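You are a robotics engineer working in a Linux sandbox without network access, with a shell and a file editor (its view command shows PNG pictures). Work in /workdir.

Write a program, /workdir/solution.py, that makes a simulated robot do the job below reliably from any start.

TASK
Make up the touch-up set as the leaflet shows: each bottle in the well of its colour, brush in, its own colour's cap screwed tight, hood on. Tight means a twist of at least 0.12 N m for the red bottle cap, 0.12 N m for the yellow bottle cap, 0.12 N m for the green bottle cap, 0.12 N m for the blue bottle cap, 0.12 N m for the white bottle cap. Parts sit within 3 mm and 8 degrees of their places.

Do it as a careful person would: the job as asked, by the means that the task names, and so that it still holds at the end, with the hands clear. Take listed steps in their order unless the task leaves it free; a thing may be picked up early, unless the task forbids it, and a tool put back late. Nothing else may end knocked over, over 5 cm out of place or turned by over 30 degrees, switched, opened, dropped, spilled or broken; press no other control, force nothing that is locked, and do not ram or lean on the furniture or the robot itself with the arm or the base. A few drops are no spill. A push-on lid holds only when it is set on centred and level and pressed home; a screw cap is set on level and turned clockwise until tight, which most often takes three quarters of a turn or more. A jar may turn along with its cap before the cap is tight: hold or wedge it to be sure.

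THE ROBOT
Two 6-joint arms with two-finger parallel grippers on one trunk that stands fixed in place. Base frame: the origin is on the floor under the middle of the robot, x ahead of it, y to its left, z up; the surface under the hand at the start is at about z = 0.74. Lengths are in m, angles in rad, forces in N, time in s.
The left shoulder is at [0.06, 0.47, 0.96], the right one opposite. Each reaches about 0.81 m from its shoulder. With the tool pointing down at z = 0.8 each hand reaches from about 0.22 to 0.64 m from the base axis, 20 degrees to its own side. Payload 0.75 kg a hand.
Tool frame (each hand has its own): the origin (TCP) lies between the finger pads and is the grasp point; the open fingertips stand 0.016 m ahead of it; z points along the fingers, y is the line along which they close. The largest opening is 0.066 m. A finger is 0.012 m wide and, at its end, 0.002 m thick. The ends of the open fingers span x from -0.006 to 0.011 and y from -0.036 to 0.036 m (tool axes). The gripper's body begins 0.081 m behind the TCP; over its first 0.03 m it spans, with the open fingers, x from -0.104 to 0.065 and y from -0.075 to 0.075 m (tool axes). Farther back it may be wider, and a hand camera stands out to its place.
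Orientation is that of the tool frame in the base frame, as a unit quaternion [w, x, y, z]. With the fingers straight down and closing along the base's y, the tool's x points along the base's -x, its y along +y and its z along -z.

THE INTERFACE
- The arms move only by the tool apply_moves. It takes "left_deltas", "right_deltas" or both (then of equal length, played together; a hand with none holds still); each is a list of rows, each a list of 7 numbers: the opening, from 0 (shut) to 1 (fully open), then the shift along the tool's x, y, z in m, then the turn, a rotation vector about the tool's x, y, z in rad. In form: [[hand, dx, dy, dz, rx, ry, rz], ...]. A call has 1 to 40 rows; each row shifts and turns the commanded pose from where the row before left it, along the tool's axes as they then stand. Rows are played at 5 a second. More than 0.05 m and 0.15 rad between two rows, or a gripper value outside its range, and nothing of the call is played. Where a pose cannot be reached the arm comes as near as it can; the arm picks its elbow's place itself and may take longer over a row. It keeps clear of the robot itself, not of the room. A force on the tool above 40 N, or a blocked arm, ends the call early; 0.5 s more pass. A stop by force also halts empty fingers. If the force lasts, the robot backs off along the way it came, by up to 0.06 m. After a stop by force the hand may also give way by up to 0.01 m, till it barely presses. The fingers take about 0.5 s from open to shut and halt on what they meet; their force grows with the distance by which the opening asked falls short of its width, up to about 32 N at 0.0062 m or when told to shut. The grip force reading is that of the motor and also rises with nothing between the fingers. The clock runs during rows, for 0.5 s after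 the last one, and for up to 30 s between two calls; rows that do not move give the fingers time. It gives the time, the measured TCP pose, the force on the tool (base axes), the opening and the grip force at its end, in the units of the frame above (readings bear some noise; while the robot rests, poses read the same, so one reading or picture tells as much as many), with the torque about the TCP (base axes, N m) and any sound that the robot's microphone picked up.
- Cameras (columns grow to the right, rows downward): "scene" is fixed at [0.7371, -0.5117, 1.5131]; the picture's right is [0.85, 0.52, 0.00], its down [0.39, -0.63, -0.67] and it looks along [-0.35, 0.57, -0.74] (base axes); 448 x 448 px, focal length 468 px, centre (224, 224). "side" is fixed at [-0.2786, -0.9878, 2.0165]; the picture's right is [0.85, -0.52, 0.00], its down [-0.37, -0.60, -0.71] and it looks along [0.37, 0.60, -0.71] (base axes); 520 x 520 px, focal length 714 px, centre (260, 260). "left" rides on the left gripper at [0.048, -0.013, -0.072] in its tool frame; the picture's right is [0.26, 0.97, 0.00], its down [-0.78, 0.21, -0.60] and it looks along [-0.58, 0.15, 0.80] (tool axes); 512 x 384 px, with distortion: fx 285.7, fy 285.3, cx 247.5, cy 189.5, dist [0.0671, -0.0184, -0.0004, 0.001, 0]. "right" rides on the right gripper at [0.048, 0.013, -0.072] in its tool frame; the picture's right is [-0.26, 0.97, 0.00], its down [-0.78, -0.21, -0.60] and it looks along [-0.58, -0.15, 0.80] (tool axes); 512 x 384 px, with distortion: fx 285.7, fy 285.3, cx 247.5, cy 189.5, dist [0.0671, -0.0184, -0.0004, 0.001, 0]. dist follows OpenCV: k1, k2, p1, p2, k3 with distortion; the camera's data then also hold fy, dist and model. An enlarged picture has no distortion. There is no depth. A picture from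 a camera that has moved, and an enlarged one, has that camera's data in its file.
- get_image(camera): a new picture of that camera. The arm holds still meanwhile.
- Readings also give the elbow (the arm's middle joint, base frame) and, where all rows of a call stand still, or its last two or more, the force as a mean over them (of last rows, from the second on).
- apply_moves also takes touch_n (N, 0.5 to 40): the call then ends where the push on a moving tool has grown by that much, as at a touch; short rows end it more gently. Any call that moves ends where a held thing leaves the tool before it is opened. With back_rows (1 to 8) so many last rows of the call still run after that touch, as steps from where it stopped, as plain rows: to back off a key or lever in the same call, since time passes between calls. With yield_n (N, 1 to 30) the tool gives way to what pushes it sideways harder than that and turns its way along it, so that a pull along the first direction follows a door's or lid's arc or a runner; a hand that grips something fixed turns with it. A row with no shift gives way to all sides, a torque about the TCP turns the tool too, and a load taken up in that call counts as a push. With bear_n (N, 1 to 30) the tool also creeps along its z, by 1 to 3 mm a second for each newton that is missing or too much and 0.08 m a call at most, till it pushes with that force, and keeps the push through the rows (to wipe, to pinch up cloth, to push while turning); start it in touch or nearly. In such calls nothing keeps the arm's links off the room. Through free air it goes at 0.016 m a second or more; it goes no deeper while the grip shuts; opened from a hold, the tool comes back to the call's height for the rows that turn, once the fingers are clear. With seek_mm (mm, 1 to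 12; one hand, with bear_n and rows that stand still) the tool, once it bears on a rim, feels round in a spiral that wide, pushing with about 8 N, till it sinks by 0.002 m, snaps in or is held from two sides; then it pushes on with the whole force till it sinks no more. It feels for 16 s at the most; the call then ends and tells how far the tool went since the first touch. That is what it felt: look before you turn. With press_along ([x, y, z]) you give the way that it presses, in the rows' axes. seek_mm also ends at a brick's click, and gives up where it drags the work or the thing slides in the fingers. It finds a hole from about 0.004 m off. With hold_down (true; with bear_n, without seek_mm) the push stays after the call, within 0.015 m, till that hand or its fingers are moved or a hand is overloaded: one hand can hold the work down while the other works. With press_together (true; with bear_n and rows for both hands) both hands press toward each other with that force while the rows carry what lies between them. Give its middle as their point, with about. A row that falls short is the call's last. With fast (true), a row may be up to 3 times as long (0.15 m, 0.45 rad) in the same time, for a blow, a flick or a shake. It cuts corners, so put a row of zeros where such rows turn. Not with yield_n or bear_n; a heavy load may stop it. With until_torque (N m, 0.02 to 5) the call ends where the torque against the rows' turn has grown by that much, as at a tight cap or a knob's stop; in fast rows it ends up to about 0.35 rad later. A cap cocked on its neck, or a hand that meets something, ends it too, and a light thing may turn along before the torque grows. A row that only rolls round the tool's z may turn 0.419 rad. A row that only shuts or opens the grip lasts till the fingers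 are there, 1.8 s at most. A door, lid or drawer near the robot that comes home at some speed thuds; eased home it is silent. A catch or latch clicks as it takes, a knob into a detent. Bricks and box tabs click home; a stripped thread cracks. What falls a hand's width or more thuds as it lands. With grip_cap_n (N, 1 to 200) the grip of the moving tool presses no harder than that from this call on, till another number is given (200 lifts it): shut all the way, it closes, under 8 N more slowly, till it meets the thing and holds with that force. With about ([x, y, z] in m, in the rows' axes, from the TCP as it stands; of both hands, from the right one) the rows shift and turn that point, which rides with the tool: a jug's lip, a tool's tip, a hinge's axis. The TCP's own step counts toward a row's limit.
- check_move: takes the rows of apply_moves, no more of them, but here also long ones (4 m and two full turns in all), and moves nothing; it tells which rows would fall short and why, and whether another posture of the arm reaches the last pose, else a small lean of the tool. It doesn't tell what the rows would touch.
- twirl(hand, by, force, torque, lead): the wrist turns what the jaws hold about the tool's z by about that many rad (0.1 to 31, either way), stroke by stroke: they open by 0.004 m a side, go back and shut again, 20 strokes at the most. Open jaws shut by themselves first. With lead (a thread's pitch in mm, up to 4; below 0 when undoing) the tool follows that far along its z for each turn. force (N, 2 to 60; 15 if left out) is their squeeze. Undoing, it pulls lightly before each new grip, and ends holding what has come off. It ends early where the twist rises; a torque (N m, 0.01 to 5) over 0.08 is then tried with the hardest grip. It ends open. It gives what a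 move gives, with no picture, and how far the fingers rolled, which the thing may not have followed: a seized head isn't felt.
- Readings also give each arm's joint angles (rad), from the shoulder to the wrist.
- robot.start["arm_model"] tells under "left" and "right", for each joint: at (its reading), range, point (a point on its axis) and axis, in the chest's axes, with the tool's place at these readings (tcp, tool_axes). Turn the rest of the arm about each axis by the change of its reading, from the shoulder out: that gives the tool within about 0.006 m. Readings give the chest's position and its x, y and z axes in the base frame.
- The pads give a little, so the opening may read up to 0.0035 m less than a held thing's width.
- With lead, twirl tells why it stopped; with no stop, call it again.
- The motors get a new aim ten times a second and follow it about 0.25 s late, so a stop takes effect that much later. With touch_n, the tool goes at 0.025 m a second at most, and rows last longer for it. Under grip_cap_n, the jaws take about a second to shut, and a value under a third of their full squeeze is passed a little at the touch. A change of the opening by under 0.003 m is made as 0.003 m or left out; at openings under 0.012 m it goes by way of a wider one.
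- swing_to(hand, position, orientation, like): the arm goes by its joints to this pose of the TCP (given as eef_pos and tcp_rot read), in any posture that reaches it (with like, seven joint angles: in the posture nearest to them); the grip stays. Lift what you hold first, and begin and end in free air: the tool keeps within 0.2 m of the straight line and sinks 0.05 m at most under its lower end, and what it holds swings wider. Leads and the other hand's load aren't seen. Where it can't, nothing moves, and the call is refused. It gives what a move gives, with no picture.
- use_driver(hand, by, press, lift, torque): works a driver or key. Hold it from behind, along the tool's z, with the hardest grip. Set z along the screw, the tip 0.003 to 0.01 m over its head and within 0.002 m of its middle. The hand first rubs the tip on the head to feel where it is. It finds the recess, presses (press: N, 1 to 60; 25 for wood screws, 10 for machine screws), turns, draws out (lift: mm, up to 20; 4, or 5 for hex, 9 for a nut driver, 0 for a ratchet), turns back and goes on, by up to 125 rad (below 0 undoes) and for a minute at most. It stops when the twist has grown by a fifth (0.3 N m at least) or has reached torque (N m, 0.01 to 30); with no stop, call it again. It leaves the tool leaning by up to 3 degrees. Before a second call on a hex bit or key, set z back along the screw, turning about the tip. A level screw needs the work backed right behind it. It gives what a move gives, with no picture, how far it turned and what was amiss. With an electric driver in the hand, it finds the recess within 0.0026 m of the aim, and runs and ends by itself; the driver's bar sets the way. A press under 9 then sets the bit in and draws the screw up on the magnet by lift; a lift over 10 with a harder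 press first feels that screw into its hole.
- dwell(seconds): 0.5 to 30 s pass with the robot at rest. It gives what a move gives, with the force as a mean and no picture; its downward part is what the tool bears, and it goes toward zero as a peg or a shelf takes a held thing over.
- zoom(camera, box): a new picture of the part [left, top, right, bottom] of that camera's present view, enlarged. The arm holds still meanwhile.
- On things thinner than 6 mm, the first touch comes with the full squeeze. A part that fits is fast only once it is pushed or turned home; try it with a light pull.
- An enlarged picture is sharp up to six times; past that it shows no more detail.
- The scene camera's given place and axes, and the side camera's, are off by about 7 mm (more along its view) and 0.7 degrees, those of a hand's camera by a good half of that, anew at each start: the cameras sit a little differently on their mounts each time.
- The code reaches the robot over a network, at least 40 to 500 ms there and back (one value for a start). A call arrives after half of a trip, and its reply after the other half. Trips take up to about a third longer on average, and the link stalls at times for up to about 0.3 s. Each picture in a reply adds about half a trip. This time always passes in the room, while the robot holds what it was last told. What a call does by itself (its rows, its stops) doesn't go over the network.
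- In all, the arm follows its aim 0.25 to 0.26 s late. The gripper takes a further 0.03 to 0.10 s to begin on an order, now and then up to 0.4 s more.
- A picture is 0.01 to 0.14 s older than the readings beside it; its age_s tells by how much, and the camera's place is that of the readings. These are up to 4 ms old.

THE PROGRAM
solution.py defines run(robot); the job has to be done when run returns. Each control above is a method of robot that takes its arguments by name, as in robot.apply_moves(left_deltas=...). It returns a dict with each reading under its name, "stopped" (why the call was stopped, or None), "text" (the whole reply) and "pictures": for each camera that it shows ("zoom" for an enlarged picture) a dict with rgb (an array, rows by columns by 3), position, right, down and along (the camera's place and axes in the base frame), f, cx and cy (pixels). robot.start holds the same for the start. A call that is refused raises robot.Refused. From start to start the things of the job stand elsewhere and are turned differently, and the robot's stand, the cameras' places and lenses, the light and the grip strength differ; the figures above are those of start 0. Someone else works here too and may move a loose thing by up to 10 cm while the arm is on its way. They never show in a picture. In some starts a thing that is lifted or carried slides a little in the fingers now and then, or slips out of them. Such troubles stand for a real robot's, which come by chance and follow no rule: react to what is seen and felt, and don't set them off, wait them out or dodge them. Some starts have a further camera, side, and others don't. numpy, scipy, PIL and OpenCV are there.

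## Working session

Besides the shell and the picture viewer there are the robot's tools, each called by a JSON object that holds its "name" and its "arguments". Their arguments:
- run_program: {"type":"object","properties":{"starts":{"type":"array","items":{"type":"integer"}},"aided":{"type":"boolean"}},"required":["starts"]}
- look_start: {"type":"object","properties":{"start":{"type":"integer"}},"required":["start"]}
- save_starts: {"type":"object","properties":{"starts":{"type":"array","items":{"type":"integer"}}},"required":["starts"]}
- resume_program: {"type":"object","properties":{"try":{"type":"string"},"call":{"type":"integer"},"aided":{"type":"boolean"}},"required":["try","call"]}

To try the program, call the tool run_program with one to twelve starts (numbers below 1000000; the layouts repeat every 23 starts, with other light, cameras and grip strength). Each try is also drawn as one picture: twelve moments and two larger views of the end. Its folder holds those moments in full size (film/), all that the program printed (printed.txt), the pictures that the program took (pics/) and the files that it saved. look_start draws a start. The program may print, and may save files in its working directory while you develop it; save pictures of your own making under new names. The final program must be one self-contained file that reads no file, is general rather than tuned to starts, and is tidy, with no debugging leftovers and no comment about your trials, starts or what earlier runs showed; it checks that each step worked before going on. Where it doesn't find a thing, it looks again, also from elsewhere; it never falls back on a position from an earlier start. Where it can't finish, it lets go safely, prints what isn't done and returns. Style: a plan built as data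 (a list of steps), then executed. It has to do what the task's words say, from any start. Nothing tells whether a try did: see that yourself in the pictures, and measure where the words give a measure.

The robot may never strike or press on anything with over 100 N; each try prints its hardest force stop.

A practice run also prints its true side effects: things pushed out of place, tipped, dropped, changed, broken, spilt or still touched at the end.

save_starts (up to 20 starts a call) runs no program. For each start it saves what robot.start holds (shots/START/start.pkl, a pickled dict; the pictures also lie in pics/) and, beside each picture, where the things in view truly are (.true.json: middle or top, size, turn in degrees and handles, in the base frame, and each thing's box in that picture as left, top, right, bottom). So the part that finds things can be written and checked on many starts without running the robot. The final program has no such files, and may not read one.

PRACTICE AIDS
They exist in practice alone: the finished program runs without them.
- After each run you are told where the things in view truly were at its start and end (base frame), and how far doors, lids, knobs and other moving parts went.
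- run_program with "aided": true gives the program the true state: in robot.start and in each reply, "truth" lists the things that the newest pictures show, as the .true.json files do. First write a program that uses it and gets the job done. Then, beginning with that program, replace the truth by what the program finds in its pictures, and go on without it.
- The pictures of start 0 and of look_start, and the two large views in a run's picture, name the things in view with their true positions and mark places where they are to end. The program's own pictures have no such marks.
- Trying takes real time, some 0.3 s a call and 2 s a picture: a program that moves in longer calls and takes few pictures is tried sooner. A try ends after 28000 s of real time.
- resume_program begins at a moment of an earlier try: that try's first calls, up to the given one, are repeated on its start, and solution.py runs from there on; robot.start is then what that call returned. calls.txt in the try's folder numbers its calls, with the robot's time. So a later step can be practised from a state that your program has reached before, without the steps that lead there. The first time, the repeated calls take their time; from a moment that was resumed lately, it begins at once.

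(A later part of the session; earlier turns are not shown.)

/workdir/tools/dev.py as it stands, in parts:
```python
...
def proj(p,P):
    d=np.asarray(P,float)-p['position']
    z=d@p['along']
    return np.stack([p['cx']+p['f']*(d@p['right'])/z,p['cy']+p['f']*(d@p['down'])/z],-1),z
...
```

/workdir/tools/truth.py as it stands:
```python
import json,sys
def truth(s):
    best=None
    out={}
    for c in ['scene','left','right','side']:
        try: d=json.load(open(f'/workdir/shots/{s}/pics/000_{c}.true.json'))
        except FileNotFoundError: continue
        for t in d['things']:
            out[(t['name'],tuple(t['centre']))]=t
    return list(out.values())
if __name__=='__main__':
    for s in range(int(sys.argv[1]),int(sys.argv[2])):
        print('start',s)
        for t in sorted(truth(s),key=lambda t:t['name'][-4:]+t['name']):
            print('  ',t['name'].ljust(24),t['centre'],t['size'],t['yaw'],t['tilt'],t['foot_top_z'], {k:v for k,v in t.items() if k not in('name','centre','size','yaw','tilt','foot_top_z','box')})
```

View /workdir/view/a.png

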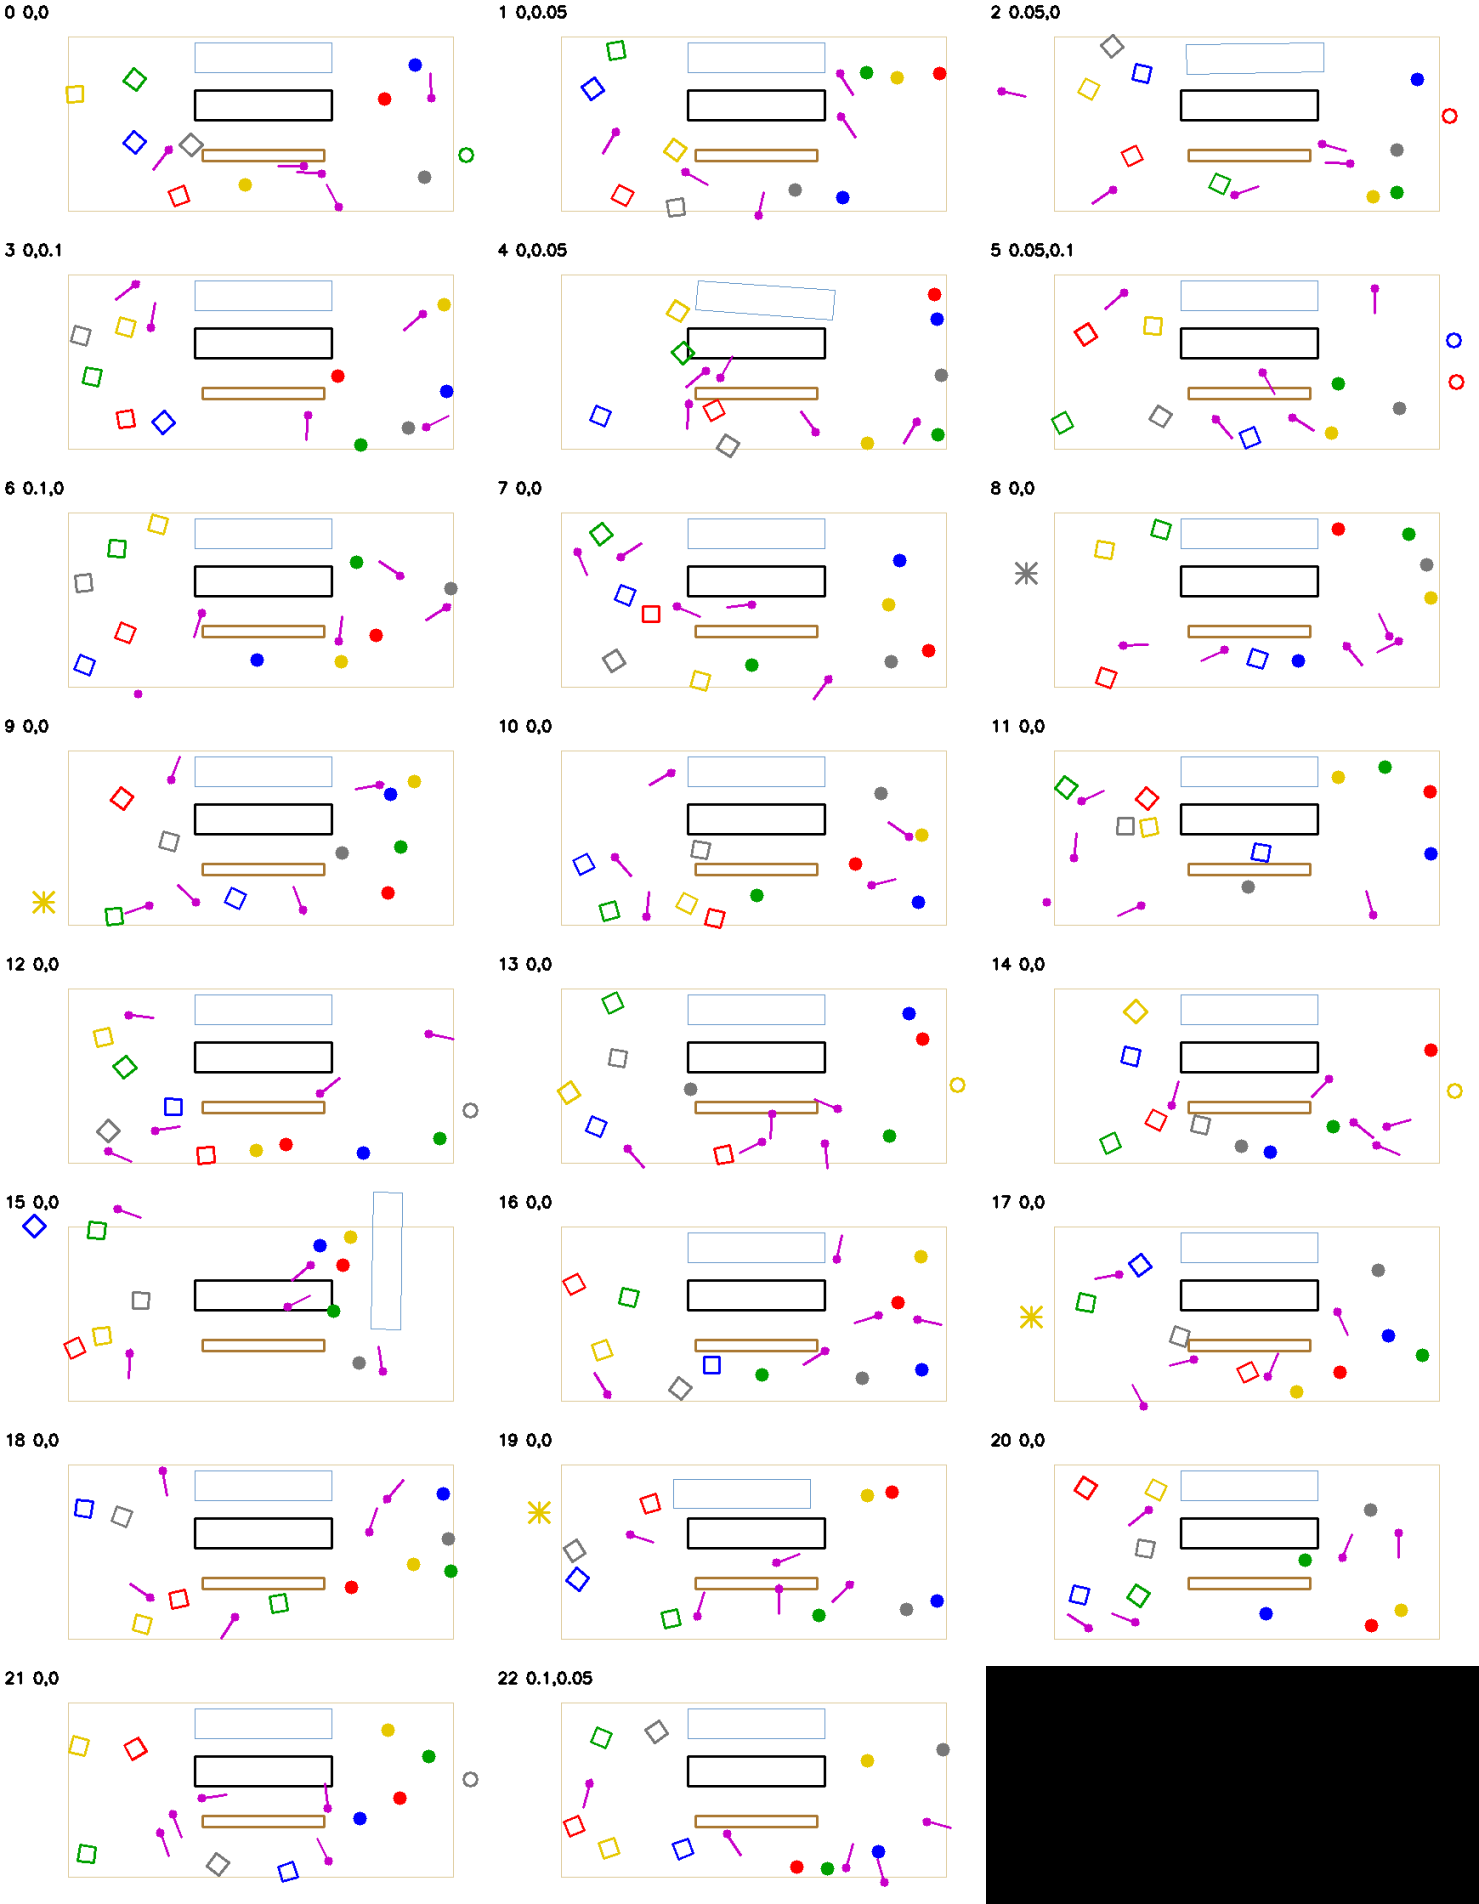

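```bash
cd /workdir; cat > tools/meas.py <<'E'
"""offline measuring: segments with parameters, many views"""
import numpy as np, cv2, pickle, json
from scipy.spatial.transform import Rotation as Rot
from scipy.optimize import least_squares
from scipy.ndimage import map_coordinates
np.set_printoptions(precision=4,suppress=True,linewidth=200)
def camT(p):
    T=np.eye(4); M=np.c_[p['right'],p['down'],p['along']]; u,s,vt=np.linalg.svd(M); T[:3,:3]=u@vt; T[:3,3]=p['position']; return T
def tw(v):
    T=np.eye(4); T[:3,:3]=Rot.from_rotvec(v[3:]).as_matrix(); T[:3,3]=v[:3]; return T
def mv(T,P): return np.asarray(P)@T[:3,:3].T+T[:3,3]
def pr(p,Tco,P):
    X=mv(Tco,P); return np.stack([p['cx']+p['f']*X[...,0]/X[...,2],p['cy']+p['f']*X[...,1]/X[...,2]],-1)-0.5
def edges(p,Tco,segs,R,step=6,thr=6):
    im=cv2.GaussianBlur(p['rgb'].astype(np.float32),(0,0),0.8); H,W=im.shape[:2]; out=[]
    eye=np.linalg.inv(Tco)[:3,3]
    for k,s in enumerate(segs):
        a,b=np.array(s[0]),np.array(s[1])
        if len(s)>2 and not s[2](eye): continue
        if (mv(Tco,np.array([a,b]))[:,2]<0.02).any(): continue
        A,B=pr(p,Tco,a),pr(p,Tco,b); L=np.linalg.norm(B-A)
        if L<8: continue
        n=np.array([-(B-A)[1],(B-A)[0]])/L
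        for t in np.linspace(0.12,0.88,int(min(L/step,40))+2):
            c=A+t*(B-A)
            if not(R+2<c[0]<W-R-3 and R+2<c[1]<H-R-3): continue
            o=np.arange(-R-1,R+1.1,0.5); q=c+o[:,None]*n
            v=sum(cv2.remap(im,(q[:,0]+j*n[1]).astype(np.float32)[None],(q[:,1]-j*n[0]).astype(np.float32)[None],cv2.INTER_LINEAR)[0] for j in(-1.5,0,1.5))/3
            g=np.linalg.norm(v[2:]-v[:-2],axis=1); i=g[1:-1].argmax()+1
            if g[i]<thr or g[i]<g[i-1] or g[i]<g[i+1]: continue
            d=0.5*(g[i-1]-g[i+1])/(g[i-1]-2*g[i]+g[i+1]-1e-9)
            out.append((k,*(c+(o[i+1]+0.5*d)*n)))
    return np.array(out).reshape(-1,3)
def resid(p,Tco,segs,E):
    A=pr(p,Tco,np.array([s[0] for s in segs]));B=pr(p,Tco,np.array([s[1] for s in segs]))
    k=E[:,0].astype(int); d=(B-A)[k]; d/=np.linalg.norm(d,axis=1)[:,None]; r=E[:,1:]-A[k]
    return d[:,0]*r[:,1]-d[:,1]*r[:,0]
def draw(p,Tco,segs,E=None,sc=2):
    im=cv2.resize(p['rgb'][:,:,::-1].copy(),None,fx=sc,fy=sc,interpolation=cv2.INTER_CUBIC)
    eye=np.linalg.inv(Tco)[:3,3]
    for s in segs:
        if len(s)>2 and not s[2](eye): continue
        if (mv(Tco,np.array(s[:2]))[:,2]<0.02).any(): continue
        A,B=[tuple((((pr(p,Tco,np.array(x))+.5)*sc-.5)*16).astype(int)) for x in s[:2]]
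        cv2.line(im,A,B,(255,0,255),1,cv2.LINE_AA,4)
    return im
def blobs(rgb):
    x=cv2.GaussianBlur(rgb.astype(np.float32),(0,0),1); r,g,b=x[...,0],x[...,1],x[...,2]
    M={'red':(r>1.9*g)&(r>1.7*b)&(r>120),'yellow':(r>2*b)&(g>1.9*b)&(g>170),'green':(g>1.45*r)&(g>1.15*b)&(g>100),'blue':(b>1.7*g)&(b>150),'white':x.min(2)>215}
    out=[]
    for c,m in M.items():
        n,l,st,ce=cv2.connectedComponentsWithStats(m.astype(np.uint8))
        for i in range(1,n):
            if st[i,4]>25: out.append((c,ce[i],st[i]))
    return out
E
cat > /tmp/m1.py <<'E'
import sys; sys.path.insert(0,'/workdir/tools')
from meas import *
S=pickle.load(open('/workdir/runs/007_start3/shots.pkl','rb'))
p=S[5][2]; print(len(S),p['f'])
T=camT(p)
def back(u,z):
    d=T[:3,:3]@[(u[0]+.5-p['cx'])/p['f'],(u[1]+.5-p['cy'])/p['f'],1]; return T[:3,3]+d*(z-T[2,3])/d[2]
for c,ce,st in blobs(p['rgb']):
    if ce[1]<180: print(c,ce.round(),st[2:],back(ce,0.776))
E
python3 /tmp/m1.py
```

```text
22 387.8
red [387.  91.] [ 20   8 115] [0.4674 0.2043 0.776 ]
red [438.  96.] [ 20   8 119] [0.4671 0.2338 0.776 ]
red [412. 107.] [ 53  14 518] [0.4756 0.2223 0.776 ]
red [390. 164.] [ 47  11 361] [0.5176 0.2233 0.776 ]
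yellow [327.  99.] [ 51  13 458] [0.4762 0.1713 0.776 ]
yellow [314. 157.] [ 46  12 350] [0.5185 0.1716 0.776 ]
green [211.  74.] [ 8  6 31] [0.4686 0.1023 0.776 ]
green [273.  80.] [ 7  5 31] [0.4682 0.1379 0.776 ]
green [240.  91.] [ 52  15 523] [0.477  0.1196 0.776 ]
green [238. 150.] [ 46  11 351] [0.5191 0.1199 0.776 ]
blue [128.  67.] [13  4 44] [0.4697 0.0549 0.776 ]
blue [183.  72.] [11  5 45] [0.4692 0.0863 0.776 ]
blue [153.  83.] [ 53  14 494] [0.4777 0.0679 0.776 ]
blue [161. 143.] [ 46  11 338] [0.5198 0.0679 0.776 ]
white [65. 75.] [ 54  15 495] [0.4785 0.016  0.776 ]
white [ 82. 136.] [ 46   9 297] [0.5208 0.0145 0.776 ]
```

```bash
cd /workdir; cat > /tmp/m2.py <<'E'
import sys; sys.path.insert(0,'/workdir/tools')
from meas import *
S=pickle.load(open('/workdir/runs/007_start3/shots.pkl','rb'))
names=['white','blue','green','yellow','red']
par=dict(hl=15.5,xi=16.5,xo=24,wx=16,wy=16,ox=25,oy=126,h1=16,fx=28,fy=130,h2=24,ly=19,l1=3,l2=13,wd=20)
def model(q,lev):
    q=type('o',(),{k:v/1000 for k,v in q.items()}); s=[]
    for i in range(5):
        y=(i-2)*0.05
        for g in(-1,1):
            c=[(g*q.xi,y-q.hl,0),(g*q.xi,y+q.hl,0),(g*q.xo,y+q.hl,0),(g*q.xo,y-q.hl,0)]
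            s+=[(c[j],c[(j+1)%4]) for j in range(4)]
        if lev>0:
            for g in(-1,1): s.append(((-q.wx,y+g*q.wy,0),(q.wx,y+g*q.wy,0)))
            if i==0:
                c=[(-q.ox,y-q.ly,-q.l1),(-q.ox,y+q.ly,-q.l1),(-q.ox,y+q.ly,-q.l2),(-q.ox,y-q.ly,-q.l2)]
                s+=[(c[j],c[(j+1)%4],lambda e:e[0]<-0.08) for j in range(4)]
    if lev>0:
        s.append(((q.ox,-q.oy,0),(q.ox,q.oy,0),lambda e:e[0]<0))
    if lev>1:
        for g in(-1,1):
            s.append(((-q.ox,g*q.oy,0),(q.ox,g*q.oy,0)))
            s.append(((-q.fx,g*q.fy,-q.h1),(q.fx,g*q.fy,-q.h1)))
            s.append(((-q.fx,g*q.fy,-q.h1),(-q.fx,g*q.fy,-q.h2)))
            s.append(((-q.ox,g*q.oy,-q.h1),(-q.ox,g*q.oy,0)))
            for i in range(5):
                y=(i-2)*.05
                s.append(((q.wx,y+g*q.wy,0),(q.wx,y+g*q.wy,-q.wd)))
        for i in range(5): s.append(((q.wx,(i-2)*.05-q.wy,-q.wd),(q.wx,(i-2)*.05+q.wy,-q.wd)))
        s.append(((-q.fx,-q.fy,-q.h2),(-q.fx,q.fy,-q.h2)))
        s.append(((-q.fx,-q.fy,-q.h1),(-q.fx,q.fy,-q.h1)))
    return s
def maps(rgb):
    x=cv2.GaussianBlur(rgb.astype(np.float32),(0,0),1); r,g,b=x[...,0],x[...,1],x[...,2]
    return [x.min(2)>190,(b>1.7*g)&(b>120),(g>1.45*r)&(g>1.15*b)&(g>100),(r>2*b)&(g>1.9*b)&(g>150),(r>1.9*g)&(r>1.7*b)&(r>120),x.max(2)<120]
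Tt=tw([0.498,0.125,0.776,0,0,0])
V=[]
for k in (0,1,2,3,4,5,6,7,16,17,18,19,20,21):
    p=S[k][2]; Tco=np.linalg.inv(camT(p))@Tt
    M=np.array(maps(p['rgb'])).astype(np.float32)
    P=[];C=[]
    for i in range(5):
        for g in(-1,1):
            for d in(-.013,0,.013): P.append((g*.02,(i-2)*.05+d,0));C.append(i)
            for d in(-.019,.019): P.append((g*.02,(i-2)*.05+d,0));C.append(5)
    P=np.array(P);C=np.array(C); best=(-1,)
    rng=np.random.default_rng(0)
    cur=np.zeros(6)
    for sig in ([.012,.012,.008,0,0,.04],[.004,.004,.005,.02,.02,.02],[.002,.002,.003,.02,.02,.01],[.001,.001,.002,.02,.02,.01]):
        for it in range(4000):
            v=cur+rng.normal(size=6)*sig
            u=np.round(pr(p,Tco@tw(v),P)).astype(int); ok=(u[:,0]>=0)&(u[:,0]<512)&(u[:,1]>=0)&(u[:,1]<384)
            sc=((M[C[ok],u[ok,1],u[ok,0]]-.3)*np.where(C[ok]==5,.5,1)).sum()
            if sc>best[0]: best=(sc,v)
        cur=best[1]
    Tco=Tco@tw(cur)
    for R in (8,5,3):
        sg=model(par,0); E=edges(p,Tco,sg,R,thr=20)
        v=least_squares(lambda v:resid(p,Tco@tw(v),sg,E),np.zeros(6),loss='cauchy',f_scale=R/4,x_scale=[.001]*3+[.01]*3).x
        Tco=Tco@tw(v)
    V.append([k,p,Tco])
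free=['hl','xi','xo','wy','ox','ly','l1','l2']
for R in (4,3,2):
    sg=model(par,1); Es=[edges(p,T,sg,R,thr=8) for k,p,T in V]
    def f(x):
        q=dict(par); q.update(zip(free,x[:len(free)])); sg=model(q,1)
        return np.concatenate([resid(p,T@tw(x[len(free)+6*i:][:6]),sg,E) for i,((k,p,T),E) in enumerate(zip(V,Es))])
    r=least_squares(f,np.r_[[par[k] for k in free],np.zeros(6*len(V))],loss='cauchy',f_scale=.4,x_scale=np.r_[np.ones(len(free)),([.001]*3+[.01]*3)*len(V)],max_nfev=15)
    par.update(zip(free,r.x))
    for i,v in enumerate(V): v[2]=v[2]@tw(r.x[len(free)+6*i:][:6])
    print({k:round(float(par[k]),2) for k in free},np.median(abs(r.fun)))
for k,p,T in V:
    W=camT(p)@T; print(k,S[k][0],W[:3,3],np.degrees(Rot.from_matrix(W[:3,:3]).as_rotvec()).round(2))
pickle.dump((V,par),open('/tmp/tray.pkl','wb'))
ims=[draw(p,T,model(par,2),sc=1.5) for k,p,T in V if k in(0,2,16,18)]
cv2.imwrite('/workdir/view/a.png',np.vstack([np.hstack(ims[:2]),np.hstack(ims[2:])]))
E
python3 /tmp/m2.py
```

```text
{'hl': 15.07, 'xi': 16.82, 'xo': 23.66, 'wy': 15.95, 'ox': 23.67, 'ly': 21.9, 'l1': 4.94, 'l2': 14.11} 0.2837723085312165
{'hl': 15.07, 'xi': 17.08, 'xo': 23.54, 'wy': 15.95, 'ox': 23.75, 'ly': 22.06, 'l1': 4.34, 'l2': 14.11} 0.27624627513280675
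{'hl': 15.07, 'xi': 17.09, 'xo': 23.47, 'wy': 15.95, 'ox': 23.74, 'ly': 22.1, 'l1': 4.14, 'l2': 14.09} 0.2509000038783853
0 left [0.4922 0.1245 0.7769] [-0.33 -0.02  0.52]
1 left [0.4925 0.1244 0.7762] [-0.12 -0.32  0.63]
2 left [0.4858 0.1227 0.7757] [ 0.57 -0.19  0.11]
3 left [0.4857 0.1231 0.776 ] [0.79 0.02 0.23]
4 left [0.4939 0.1201 0.7829] [-0.66 -0.71  0.58]
5 left [0.4938 0.1202 0.7826] [-0.56 -1.01  0.47]
6 left [0.489  0.1186 0.7816] [-0.23 -0.3   0.33]
7 left [0.4886 0.1187 0.7817] [-0.17 -0.51  0.5 ]
16 right [0.4911 0.1239 0.795 ] [-0.5  -0.53 -3.91]
17 right [0.4959 0.1352 0.7909] [ 2.95  1.62 -2.91]
18 right [0.4879 0.1304 0.7804] [ 2.62  2.3  -1.73]
19 right [0.4877 0.1302 0.7805] [ 2.52  2.48 -1.81]
20 right [0.4848 0.1348 0.7831] [ 3.03  2.01 -1.84]
21 right [0.4852 0.1348 0.7824] [ 2.73  2.06 -2.09]
```

View /workdir/view/a.png

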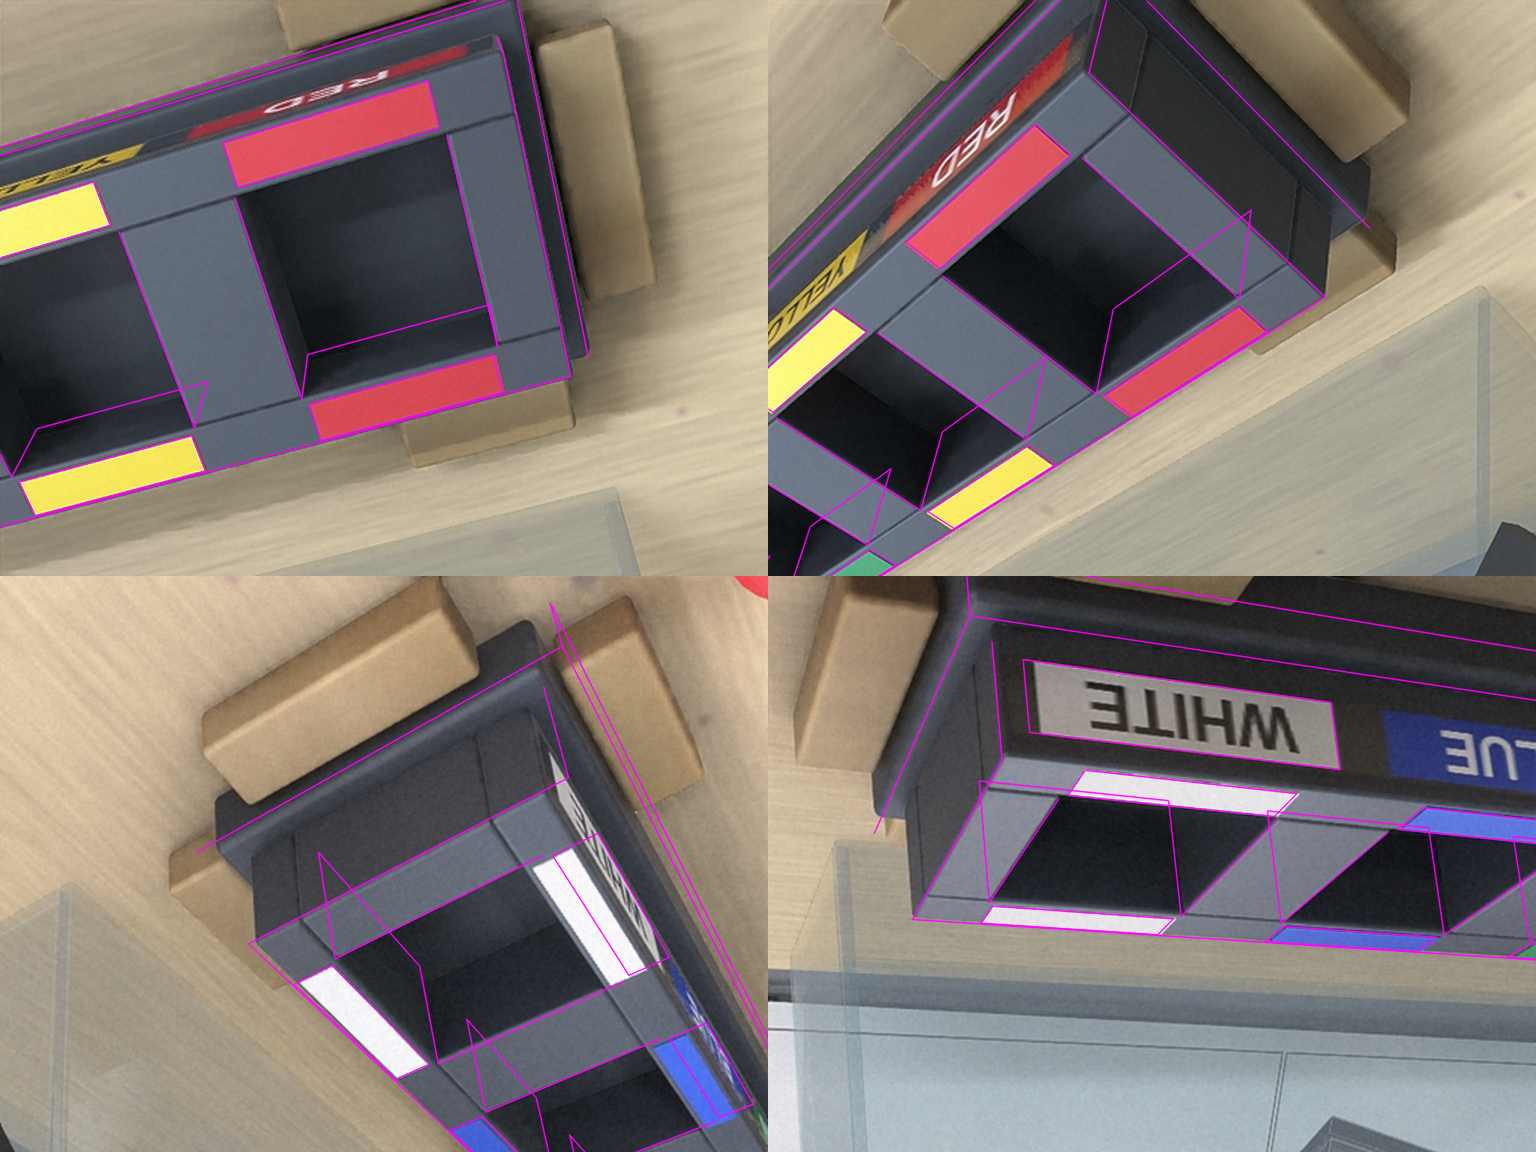

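```bash
cd /workdir; mkdir -p src
cat > tools/build.sh <<'E'
#!/bin/bash
# build.sh            -> solution.py = final program
# build.sh exp.py     -> solution.py = program + experiment (redefines run)
cd /workdir
python3 - "$@" <<'P'
import glob,sys
s='\n\n'.join(open(f).read().rstrip('\n')+'\n' for f in sorted(glob.glob('src/*.py')))
open('sol.py','w').write(s)
for a in sys.argv[1:]: s+='\n\n'+open(a).read()
open('solution.py','w').write(s)
P
python3 -m py_compile solution.py
E
chmod +x tools/build.sh
cat > src/00_head.py <<'E'
"""Make up the touch-up set: bottles into their wells, brushes in, caps screwed on, hood on."""
import itertools
from dataclasses import dataclass, field

import cv2
import numpy as np
from scipy.optimize import least_squares
from scipy.spatial import ConvexHull
from scipy.spatial.transform import Rotation

MM = 0.001
DEG = np.pi / 180
X, Y, Z = np.eye(3)
E
cat > src/10_geometry.py <<'E'
# ---------------------------------------------------------------- poses

def frame(rot=np.eye(3), at=(0, 0, 0)):
    pose = np.eye(4)
    pose[:3, :3], pose[:3, 3] = rot, at
    return pose


def inv(pose):
    rot = pose[:3, :3].T
    return frame(rot, -rot @ pose[:3, 3])


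def carry(pose, points):
    return np.asarray(points) @ pose[:3, :3].T + pose[:3, 3]


def turn(vector):
    return cv2.Rodrigues(np.array(vector, float))[0]


def turn_of(rot):
    return Rotation.from_matrix(rot).as_rotvec()


def shift(by):
    return frame(at=by)


def spin(vector, about=(0, 0, 0)):
    rot = turn(vector)
    return frame(rot, about - rot @ about)


def nudged(pose, delta):
    """The pose shifted by delta[:3] and turned about its own origin by delta[3:], in the outer axes."""
    return frame(turn(delta[3:]) @ pose[:3, :3], pose[:3, 3] + delta[:3])


def gap(a, b):
    """The delta that nudges pose a to pose b."""
    return np.r_[b[:3, 3] - a[:3, 3], turn_of(b[:3, :3] @ a[:3, :3].T)]


def unit(v):
    return np.asarray(v, float) / (np.linalg.norm(v) + 1e-12)


def length(v):
    return float(np.linalg.norm(v))


def swing(a, b):
    """The shortest turn that takes direction a to direction b."""
    axis = np.cross(a, b)
    return unit(axis) * np.arctan2(length(axis), np.dot(a, b))


def wrap(angle):
    return (angle + np.pi) % (2 * np.pi) - np.pi


def heading(v):
    return float(np.arctan2(v[1], v[0]))


def level(angle):
    return np.array([np.cos(angle), np.sin(angle), 0.0])


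# ---------------------------------------------------------------- convex pieces

class Piece:
    """A convex solid, or a flat mark that faces one way. `look` names how it stands out in a picture."""

    def __init__(self, points, look=None, facing=None, coarse=None):
        self.points, self.look, self.facing = np.array(points, float), look, facing
        self.middle = self.points.mean(0)
        self.radius = np.linalg.norm(self.points - self.middle, axis=1).max()
        self.planes = None
        if facing is None:
            hull = ConvexHull(self.points if coarse is None else coarse)
            self.planes = np.unique(hull.equations.round(6), axis=0)

    def distance(self, points):
        """Distance of points from the solid, negative inside; a little short beside its edges."""
        return (points @ self.planes[:, :3].T + self.planes[:, 3]).max(-1)

    def hides(self, points, eye, grow):
        """Whether the solid, grown by `grow`, lies between each point and the eye."""
        start = points @ self.planes[:, :3].T + self.planes[:, 3] - grow
        slope = (eye - points) @ self.planes[:, :3].T
        cross = -start / np.where(abs(slope) < 1e-12, 1e-12, slope)
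        enter = np.where(slope < 0, cross, 0).max(1)
        leave = np.where(slope >= 0, cross, 1).min(1)
        return enter < leave


def ring(radius, z, sides=40):
    a = np.arange(sides) * 2 * np.pi / sides
    return np.c_[radius * np.cos(a), radius * np.sin(a), np.full(sides, z)] * MM


def lathe(profile, look):
    """A round solid about z from (radius, z) pairs in mm."""
    return Piece(np.vstack([ring(r, z) for r, z in profile]), look,
                 coarse=np.vstack([ring(r, z, 12) for r, z in profile]))


def disc(radius, z, look, facing=Z):
    return Piece(ring(radius, z), look, facing)


def corners(xs, ys, zs):
    return np.array(list(itertools.product(xs, ys, zs)), float) * MM


def block(xs, ys, zs, look=None):
    return Piece(corners(xs, ys, zs), look)


def rounded(xs, ys, zs, radius):
    """Points on a box (mm) with rounded edges."""
    ways = np.array([unit(w) for w in itertools.product((0, 0.45, 1), repeat=3) if max(w) == 1])
    signs = corners((-1, 1), (-1, 1), (-1, 1)) / MM
    inner = corners(xs, ys, zs) - signs * radius * MM
    return (inner[:, None] + signs[:, None] * ways * radius * MM).reshape(-1, 3)
E
cat > src/20_shapes.py <<'E'
# ---------------------------------------------------------------- the things, in mm, each about its own middle

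COLOURS = ('white', 'blue', 'green', 'yellow', 'red')
TABLE_Z, BOARD_Z = 0.740, 0.752
WELL_PITCH = 50


def bottle_shape(colour):
    shoulder = corners((-9, 9), (-9, 9), (18.5,))
    body = np.vstack([rounded((-15, 15), (-15, 15), (-28.5, 15.5), 2.5), shoulder])
    return [Piece(body, colour, coarse=np.vstack([corners((-15, 15), (-15, 15), (-28.5, 15)), shoulder])),
            lathe([(9, 18.5), (9, 28.5)], 'pale'),
            disc(6, 28.5, 'dark')]


def cap_shape(colour):
    return [lathe([(13, -13.5), (13, 12), (11.5, 13.5)], colour),
            disc(11.5, 13.5, 'edge'),
            disc(10.5, -13.5, 'dark', -Z)]


def brush_shape():
    return [lathe([(8, 14), (8, 26.3), (7.3, 27)], 'white'),
            lathe([(2, 6.5), (4, 10), (4, 14)], 'white'),
            lathe([(2, -17), (2, 6.5)], 'white'),
            lathe([(0.8, -27), (2.2, -23), (2.2, -17)], 'dark')]


def tray_shape(order):
    """The origin lies in the middle of the top; `order` names the wells' colours along y."""
    pieces = [block((-24, 24), (-126, 126), (-18, -0.01), 'dark'), block((-28, 28), (-130, 130), (-26, -18), 'dark')]
    for k, colour in enumerate(order):
        y = (k - 2) * WELL_PITCH
        for xs in ((-23.5, -17), (17, 23.5)):
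            pieces.append(Piece(corners(xs, (y - 15, y + 15), (0.01,)), 'bright', Z))
    return pieces
E
cat > src/30_vision.py <<'E'
# ---------------------------------------------------------------- pictures

class View:
    """A picture without distortion, with its camera's pose in the base frame."""

    def __init__(self, picture):
        self.rgb = cv2.GaussianBlur(picture['rgb'].astype(np.float32), (0, 0), 0.7)
        self.height, self.width = self.rgb.shape[:2]
        self.f, self.centre = picture['f'], np.array([picture['cx'], picture['cy']]) - 0.5
        u, _, vt = np.linalg.svd(np.c_[picture['right'], picture['down'], picture['along']])
        self.told = frame(u @ vt, picture['position'])
        self.pose = self.told
        self.screens = []

    @property
    def eye(self):
        return self.pose[:3, 3]

    def project(self, points):
        local = carry(inv(self.pose), points)
        depth = local[..., 2]
        return self.centre + self.f * local[..., :2] / np.maximum(depth, 1e-3)[..., None], depth

    def ray(self, pixel):
        flat = (np.asarray(pixel, float) - self.centre) / self.f
        return np.concatenate([flat, np.ones(flat.shape[:-1] + (1,))], -1) @ self.pose[:3, :3].T

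    def on_level(self, pixel, z):
        ray = self.ray(pixel)
        return self.eye + ray * ((z - self.eye[2]) / np.minimum(ray[..., 2], -1e-3))[..., None]

    def inside(self, pixels, margin=0):
        return ((pixels >= margin) & (pixels <= np.array([self.width, self.height]) - 1 - margin)).all(-1)

    def sample(self, pixels):
        grid = np.asarray(pixels, np.float32).reshape(-1, np.shape(pixels)[-2], 2)
        values = cv2.remap(self.rgb, grid, None, cv2.INTER_LINEAR, borderMode=cv2.BORDER_REPLICATE)
        return values.reshape(np.shape(pixels)[:-1] + (3,))

    def sees(self, points, solids=(), grow=0.001):
        """Whether each point is in the picture, with none of the (piece, pose) solids before it."""
        pixels, depth = self.project(points)
        seen = self.inside(pixels, 2) & (depth > 0.02)
        for piece, pose in itertools.chain(solids, self.screens):
            if piece.planes is None or not seen.any():
                continue
            back = inv(pose)
            local, eye = carry(back, points[seen]), carry(back, self.eye)
            way = local - eye
            along = np.clip(way @ (piece.middle - eye) / (way * way).sum(1), 0, 1)
            if np.linalg.norm(eye + along[:, None] * way - piece.middle, axis=1).min() < piece.radius + grow:
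                seen[seen] = ~piece.hides(local, eye, grow)
        return seen


def tones(rgb):
    """Brightness, red over green and green over blue, as logarithms."""
    log = np.log(rgb + 12)
    return np.stack([np.log(rgb.mean(-1) + 12), log[..., 0] - log[..., 1], log[..., 1] - log[..., 2]], -1)


# The way in `tones` by which a piece differs from what lies round it.
LOOKS = {'red': (0, 1, 0), 'green': (0, -1, 0), 'blue': (0, -0.3, -0.8), 'yellow': (0.2, 0, 1),
         'white': (1.2, -0.3, -1.2), 'pale': (1, 0, 0), 'bright': (0.8, 0, 0), 'dark': (-1, 0, 0), 'edge': (0, 0, 0)}


def outline(shape, pose, view, solids=(), count=160):
    """Points on the visible rims of a shape's pieces: base-frame places, outward normals in the picture, looks."""
    eye = carry(inv(pose), view.eye)
    rims = []
    for piece in shape:
        if piece.look is None or piece.facing is not None and piece.facing @ unit(eye - piece.middle) < 0.15:
            continue
        pixels, depth = view.project(carry(pose, piece.points))
        if depth.min() < 0.005:
            continue
        loop = cv2.convexHull(pixels.astype(np.float32), returnPoints=False)[:, 0]
        steps = np.roll(pixels[loop], -1, 0) - pixels[loop]
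        rims.append((piece, loop, steps, np.linalg.norm(steps, axis=1) + 1e-9))
    spacing = np.clip(sum(rim[3].sum() for rim in rims) / count, 2.5, 14)
    found = [(np.zeros((0, 3)), np.zeros((0, 2)), np.zeros((0, 3)))]
    for piece, loop, steps, sizes in rims:
        ends = np.cumsum(sizes)
        marks = np.arange(spacing / 2, ends[-1], spacing)
        k = np.searchsorted(ends, marks)
        part = (1 - (ends[k] - marks) / sizes[k])[:, None]
        points = piece.points[loop[k]] * (1 - part) + piece.points[np.roll(loop, -1)[k]] * part
        keep = np.ones(len(points), bool)
        for other in shape:
            if other is not piece and other.planes is not None and piece.facing is None:
                keep &= ~other.hides(points, eye, 0.1 * MM)
            elif other.planes is not None and other is not piece:
                keep &= ~other.hides(points, eye, -0.2 * MM)
        normals = np.c_[steps[k, 1], -steps[k, 0]] / sizes[k, None]
        found.append((carry(pose, points[keep]), normals[keep], np.tile(LOOKS[piece.look], (keep.sum(), 1))))
    points, normals, looks = (np.concatenate(column) for column in zip(*found))
    seen = view.sees(points, solids)
    return points[seen], normals[seen], looks[seen]


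def edge_profiles(view, pixels, normals, looks, reach):
    """For each rim point, how much like the wanted edge the picture is at each pixel along its normal (0 to 1),
    and where exactly that edge lies."""
    offsets = np.arange(-reach - 3, reach + 4)
    line = pixels[:, None] + offsets[:, None] * normals[:, None]
    across = normals[:, None, ::-1] * (1.2, -1.2)
    rgb = (view.sample(line - across) + view.sample(line) + view.sample(line + across)) / 3
    slope = np.linalg.norm(rgb[:, 2:] - rgb[:, :-2], axis=-1)
    before, here, after = slope[:, 1:-3], slope[:, 2:-2], slope[:, 3:-1]
    tone = tones(rgb)
    step = (tone[:, :-6] + tone[:, 1:-5] - tone[:, 5:-1] - tone[:, 6:]) / 2
    wanted = np.where(looks.any(1)[:, None], np.einsum('nok,nk->no', step, looks), np.linalg.norm(step, axis=-1))
    strength = np.clip(wanted / 0.22, 0, 1) * 0.75 + 0.25 * np.clip(np.linalg.norm(step, axis=-1) / 0.3, 0, 1)
    strength *= (here >= before) & (here > after) & view.inside(line[:, 3:-3], 2)
    strength *= here / (here + 8) * np.sqrt(here / (here.max(1, keepdims=True) + 1e-6)) ** 0.5
    exact = offsets[3:-3] + np.clip(0.5 * (before - after) / np.minimum(before - 2 * here + after, -1e-6), -0.5, 0.5)
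    return strength, exact


def rim_motion(view, points, normals, about):
    """Pixels by which each rim point moves along its normal for a nudge of the shape about a point."""
    local = carry(inv(view.pose), points)
    depth = local[:, 2:]
    pull = view.f / depth * np.c_[normals, -(normals * local[:, :2]).sum(1, keepdims=True) / depth]
    pull = pull @ view.pose[:3, :3].T
    return np.c_[pull, np.cross(points - about, pull)]


@dataclass
class Fit:
    pose: np.ndarray
    support: float = 0.0                    # share of the visible rim that lies on edges
    count: int = 0                          # visible rim points
    spread: np.ndarray = None               # covariance of a nudge of the pose


def spread_of(shifts, turns, axes=np.eye(3)):
    """Covariance of a nudge from its standard deviations in mm and degrees along the given axes."""
    sizes = np.r_[np.broadcast_to(shifts, 3) * MM, np.broadcast_to(turns, 3) * DEG]
    root = np.kron(np.eye(2), axes) * np.maximum(sizes, 1e-6)
    return root @ root.T


def search(shape, pose, views, spread, solids, dice):
    """The pose within the spread whose rim lies best on edges, by ever narrower random trials."""
    root = np.linalg.cholesky(spread)
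    motions, profiles = [], []
    rims = [(view, *outline(shape, pose, view, solids, 110)) for view in views]
    rims = [(view, points, normals, looks, rim_motion(view, points, normals, pose[:3, 3]) @ root)
            for view, points, normals, looks in rims if len(points)]
    if not rims:
        return pose
    reach = int(np.clip(2.6 * max(np.linalg.norm(rim[4], axis=1).max() for rim in rims), 4, 90))
    for view, points, normals, looks, motion in rims:
        profiles.append(edge_profiles(view, view.project(points)[0], normals, looks, reach)[0])
        motions.append(motion)
    motion, profile = np.concatenate(motions).astype(np.float32), np.concatenate(profiles).astype(np.float32)
    profile = np.pad(profile, ((0, 0), (1, 1)))
    rows = np.arange(len(profile)) * profile.shape[1]
    stiffness = motion.T @ motion / len(motion)
    trials = dice.normal(size=(1500, 6)) * 1.2
    trials[0] = 0
    blur = max(reach / 9, 1.5)
    while True:
        soft = profile.copy()
        for k in range(1, int(2 * blur) + 1):
            fade = np.float32(np.exp(-0.5 * (k / blur) ** 2))
            soft[:, k:] = np.maximum(soft[:, k:], profile[:, :-k] * fade)
            soft[:, :-k] = np.maximum(soft[:, :-k], profile[:, k:] * fade)
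        soft[:, [0, -1]] = 0
        where = np.clip(trials.astype(np.float32) @ motion.T + (reach + 1.5), 0, 2 * reach + 2).astype(np.int32)
        score = soft.ravel()[where + rows].mean(1) - 0.004 * (trials ** 2).sum(1)
        best = trials[np.argsort(-score)[:25]]
        if blur < 1.2:
            return nudged(pose, root @ best[0])
        jitter = np.linalg.cholesky(np.linalg.inv(np.eye(6) * 4 + stiffness * 3 / blur ** 2))
        trials = np.vstack([best, np.repeat(best, 24, 0) + dice.normal(size=(600, 6)) @ jitter.T])
        blur /= 1.6


def fit_shape(shape, guess, views, spread, solids=(), start=None, seek=True):
    """Lay a shape's rim on the edges in the views, near a guess with the given spread."""
    pose = guess if start is None else start
    dice = np.random.default_rng(0)
    if seek:
        pose = search(shape, pose, views, spread, solids, dice)
    prior = np.linalg.inv(spread)
    fit = Fit(pose, spread=spread)
    for width in (2.5, 1.6, 1.0, 0.8):
        motions, strengths, places = [], [], []
        for view in views:
            points, normals, looks = outline(shape, pose, view, solids)
            if len(points):
                strength, exact = edge_profiles(view, view.project(points)[0], normals, looks, 6)
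                motions.append(rim_motion(view, points, normals, pose[:3, 3]))
                strengths.append(strength)
                places.append(exact)
        if sum(map(len, motions)) < 8:
            return Fit(pose, spread=spread)
        motion, strength, exact = map(np.concatenate, (motions, strengths, places))
        delta, owed, rows = np.zeros(6), gap(pose, guess), np.arange(len(motion))
        for _ in range(4):
            miss = exact - (motion @ delta)[:, None]
            weights = strength / (1 + (miss / width) ** 2) ** 2
            pick = weights.argmax(1)
            weight, place = weights[rows, pick], exact[rows, pick]
            trust = weight / max(width, 1.0) ** 2 * min(1, 25 / len(motion))
            firmness = (motion.T * trust) @ motion + prior
            delta = np.linalg.solve(firmness, (motion.T * trust) @ place + prior @ owed)
        pose = nudged(pose, delta)
        on_edge = strength * (abs(exact - (motion @ delta)[:, None]) < 1.5)
        fit = Fit(pose, float(np.clip(on_edge.max(1) / 0.5, 0, 1).mean()), len(motion), np.linalg.inv(firmness))
    return fit
E
cat > tools/viz.py <<'E'
import sys; sys.path.insert(0,'/workdir')
import numpy as np, cv2, sol
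np.set_printoptions(precision=4,suppress=True,linewidth=200)
def draw(view,items,sc=1.5,solids=(),text='',count=400):
    im=cv2.resize(np.clip(view.rgb,0,255).astype(np.uint8)[:,:,::-1].copy(),None,fx=sc,fy=sc,interpolation=cv2.INTER_CUBIC)
    for it in items:
        shape,pose=it[:2]; col=it[2] if len(it)>2 else (255,0,255)
        P,N,L=sol.outline(shape,pose,view,solids,count)
        if not len(P): continue
        for u,n in zip(view.project(P)[0],N):
            t=np.array([n[1],-n[0]])
            a,b=[tuple((((u+s*t+.5)*sc-.5)*16).astype(int)) for s in(-.6,.6)]
            cv2.line(im,a,b,col,1,cv2.LINE_AA,4)
    if text: cv2.putText(im,text,(3,14),0,.45,(0,0,0),3); cv2.putText(im,text,(3,14),0,.45,(0,255,255),1)
    return im
def sheet(ims,cols,name='/workdir/view/a.png'):
    h=max(i.shape[0] for i in ims);w=max(i.shape[1] for i in ims); rows=(len(ims)+cols-1)//cols
    W=np.zeros((h*rows,w*cols,3),np.uint8)
    for k,i in enumerate(ims): W[h*(k//cols):h*(k//cols)+i.shape[0],w*(k%cols):w*(k%cols)+i.shape[1]]=i
    cv2.imwrite(name,W)
def load(path):
    import json
    p=json.load(open(path[:-4]+'.json')); p={k:(np.array(v) if isinstance(v,list) else v) for k,v in p.items()}
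    p['rgb']=cv2.imread(path)[:,:,::-1].copy(); return p
def tpose(t):
    from scipy.spatial.transform import Rotation as R
    return sol.frame(R.from_euler('ZX',[t['yaw'],t['tilt']],degrees=True).as_matrix(),t['centre'])
E
tools/build.sh; cat > /tmp/m3.py <<'E'
import sys,time; sys.path.insert(0,'/workdir/tools')
from viz import *; from sol import *; import pickle
from truth import truth
S=pickle.load(open('/workdir/runs/007_start3/shots.pkl','rb'))
T=truth(3); ims=[]
def near(c): return min(T,key=lambda t:length(np.array(t['centre'])-c))
for k,c in ((8,[.33,.319,.78]),(9,[.417,.455,.78]),(10,[.511,.391,.78]),(11,[.53,.34,.76]),(14,[.33,-.197,.76]),(15,[.389,-.218,.765])):
    v=View(S[k][2]); t=near(c); n=t['name']
    sh=bottle_shape(n.split()[0]) if 'touch' in n else cap_shape(n.split()[0]) if 'cap' in n else brush_shape()
    t0=time.time(); f=fit_shape(sh,tpose(t),[v],spread_of(6,2));f=fit_shape(sh,f.pose,[v],spread_of(2,2))
    g=gap(tpose(t),f.pose); print(n,round(f.support,2),f.count,g[:3]/MM,g[3:]/DEG,np.sqrt(np.diag(f.spread))[:3]/MM,time.time()-t0)
    ims.append(draw(v,[(sh,f.pose)],1.5)[:,90:-90] if k!=14 else draw(v,[(sh,f.pose)],1.5)[:,180:])
sheet(ims,3)
E
python3 /tmp/m3.py
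```

```text
blue touch-up bottle 0.68 142 [ 6.0582 -5.529  -3.8844] [ 0.7196 -0.9379  0.0833] [0.3751 0.1383 1.0131] 0.047684431076049805
green touch-up bottle 0.48 134 [  4.7658 -15.0619  -0.5221] [-0.0373 -0.2708  1.6545] [0.86   0.1388 0.5878] 0.040936946868896484
yellow touch-up bottle 0.68 132 [  9.0125 -10.7      0.746 ] [-0.4346 -1.5722 -0.5724] [0.7946 0.099  0.7968] 0.042467594146728516
brush insert 0.77 134 [ 5.1738 -2.1222 -3.1807] [-0.0778 -0.2398  0.9716] [0.178  0.0655 1.2621] 0.045330047607421875
brush insert 0.74 129 [-3.4039  8.4657 -2.9098] [ 0.6961  0.3205 -3.2019] [0.0942 0.2046 0.9672] 0.0489506721496582
blue bottle cap 0.99 160 [ 1.7752  4.0968 -1.9275] [2.8576 0.3957 0.2498] [0.2914 0.1385 0.3019] 0.041945695877075195
```

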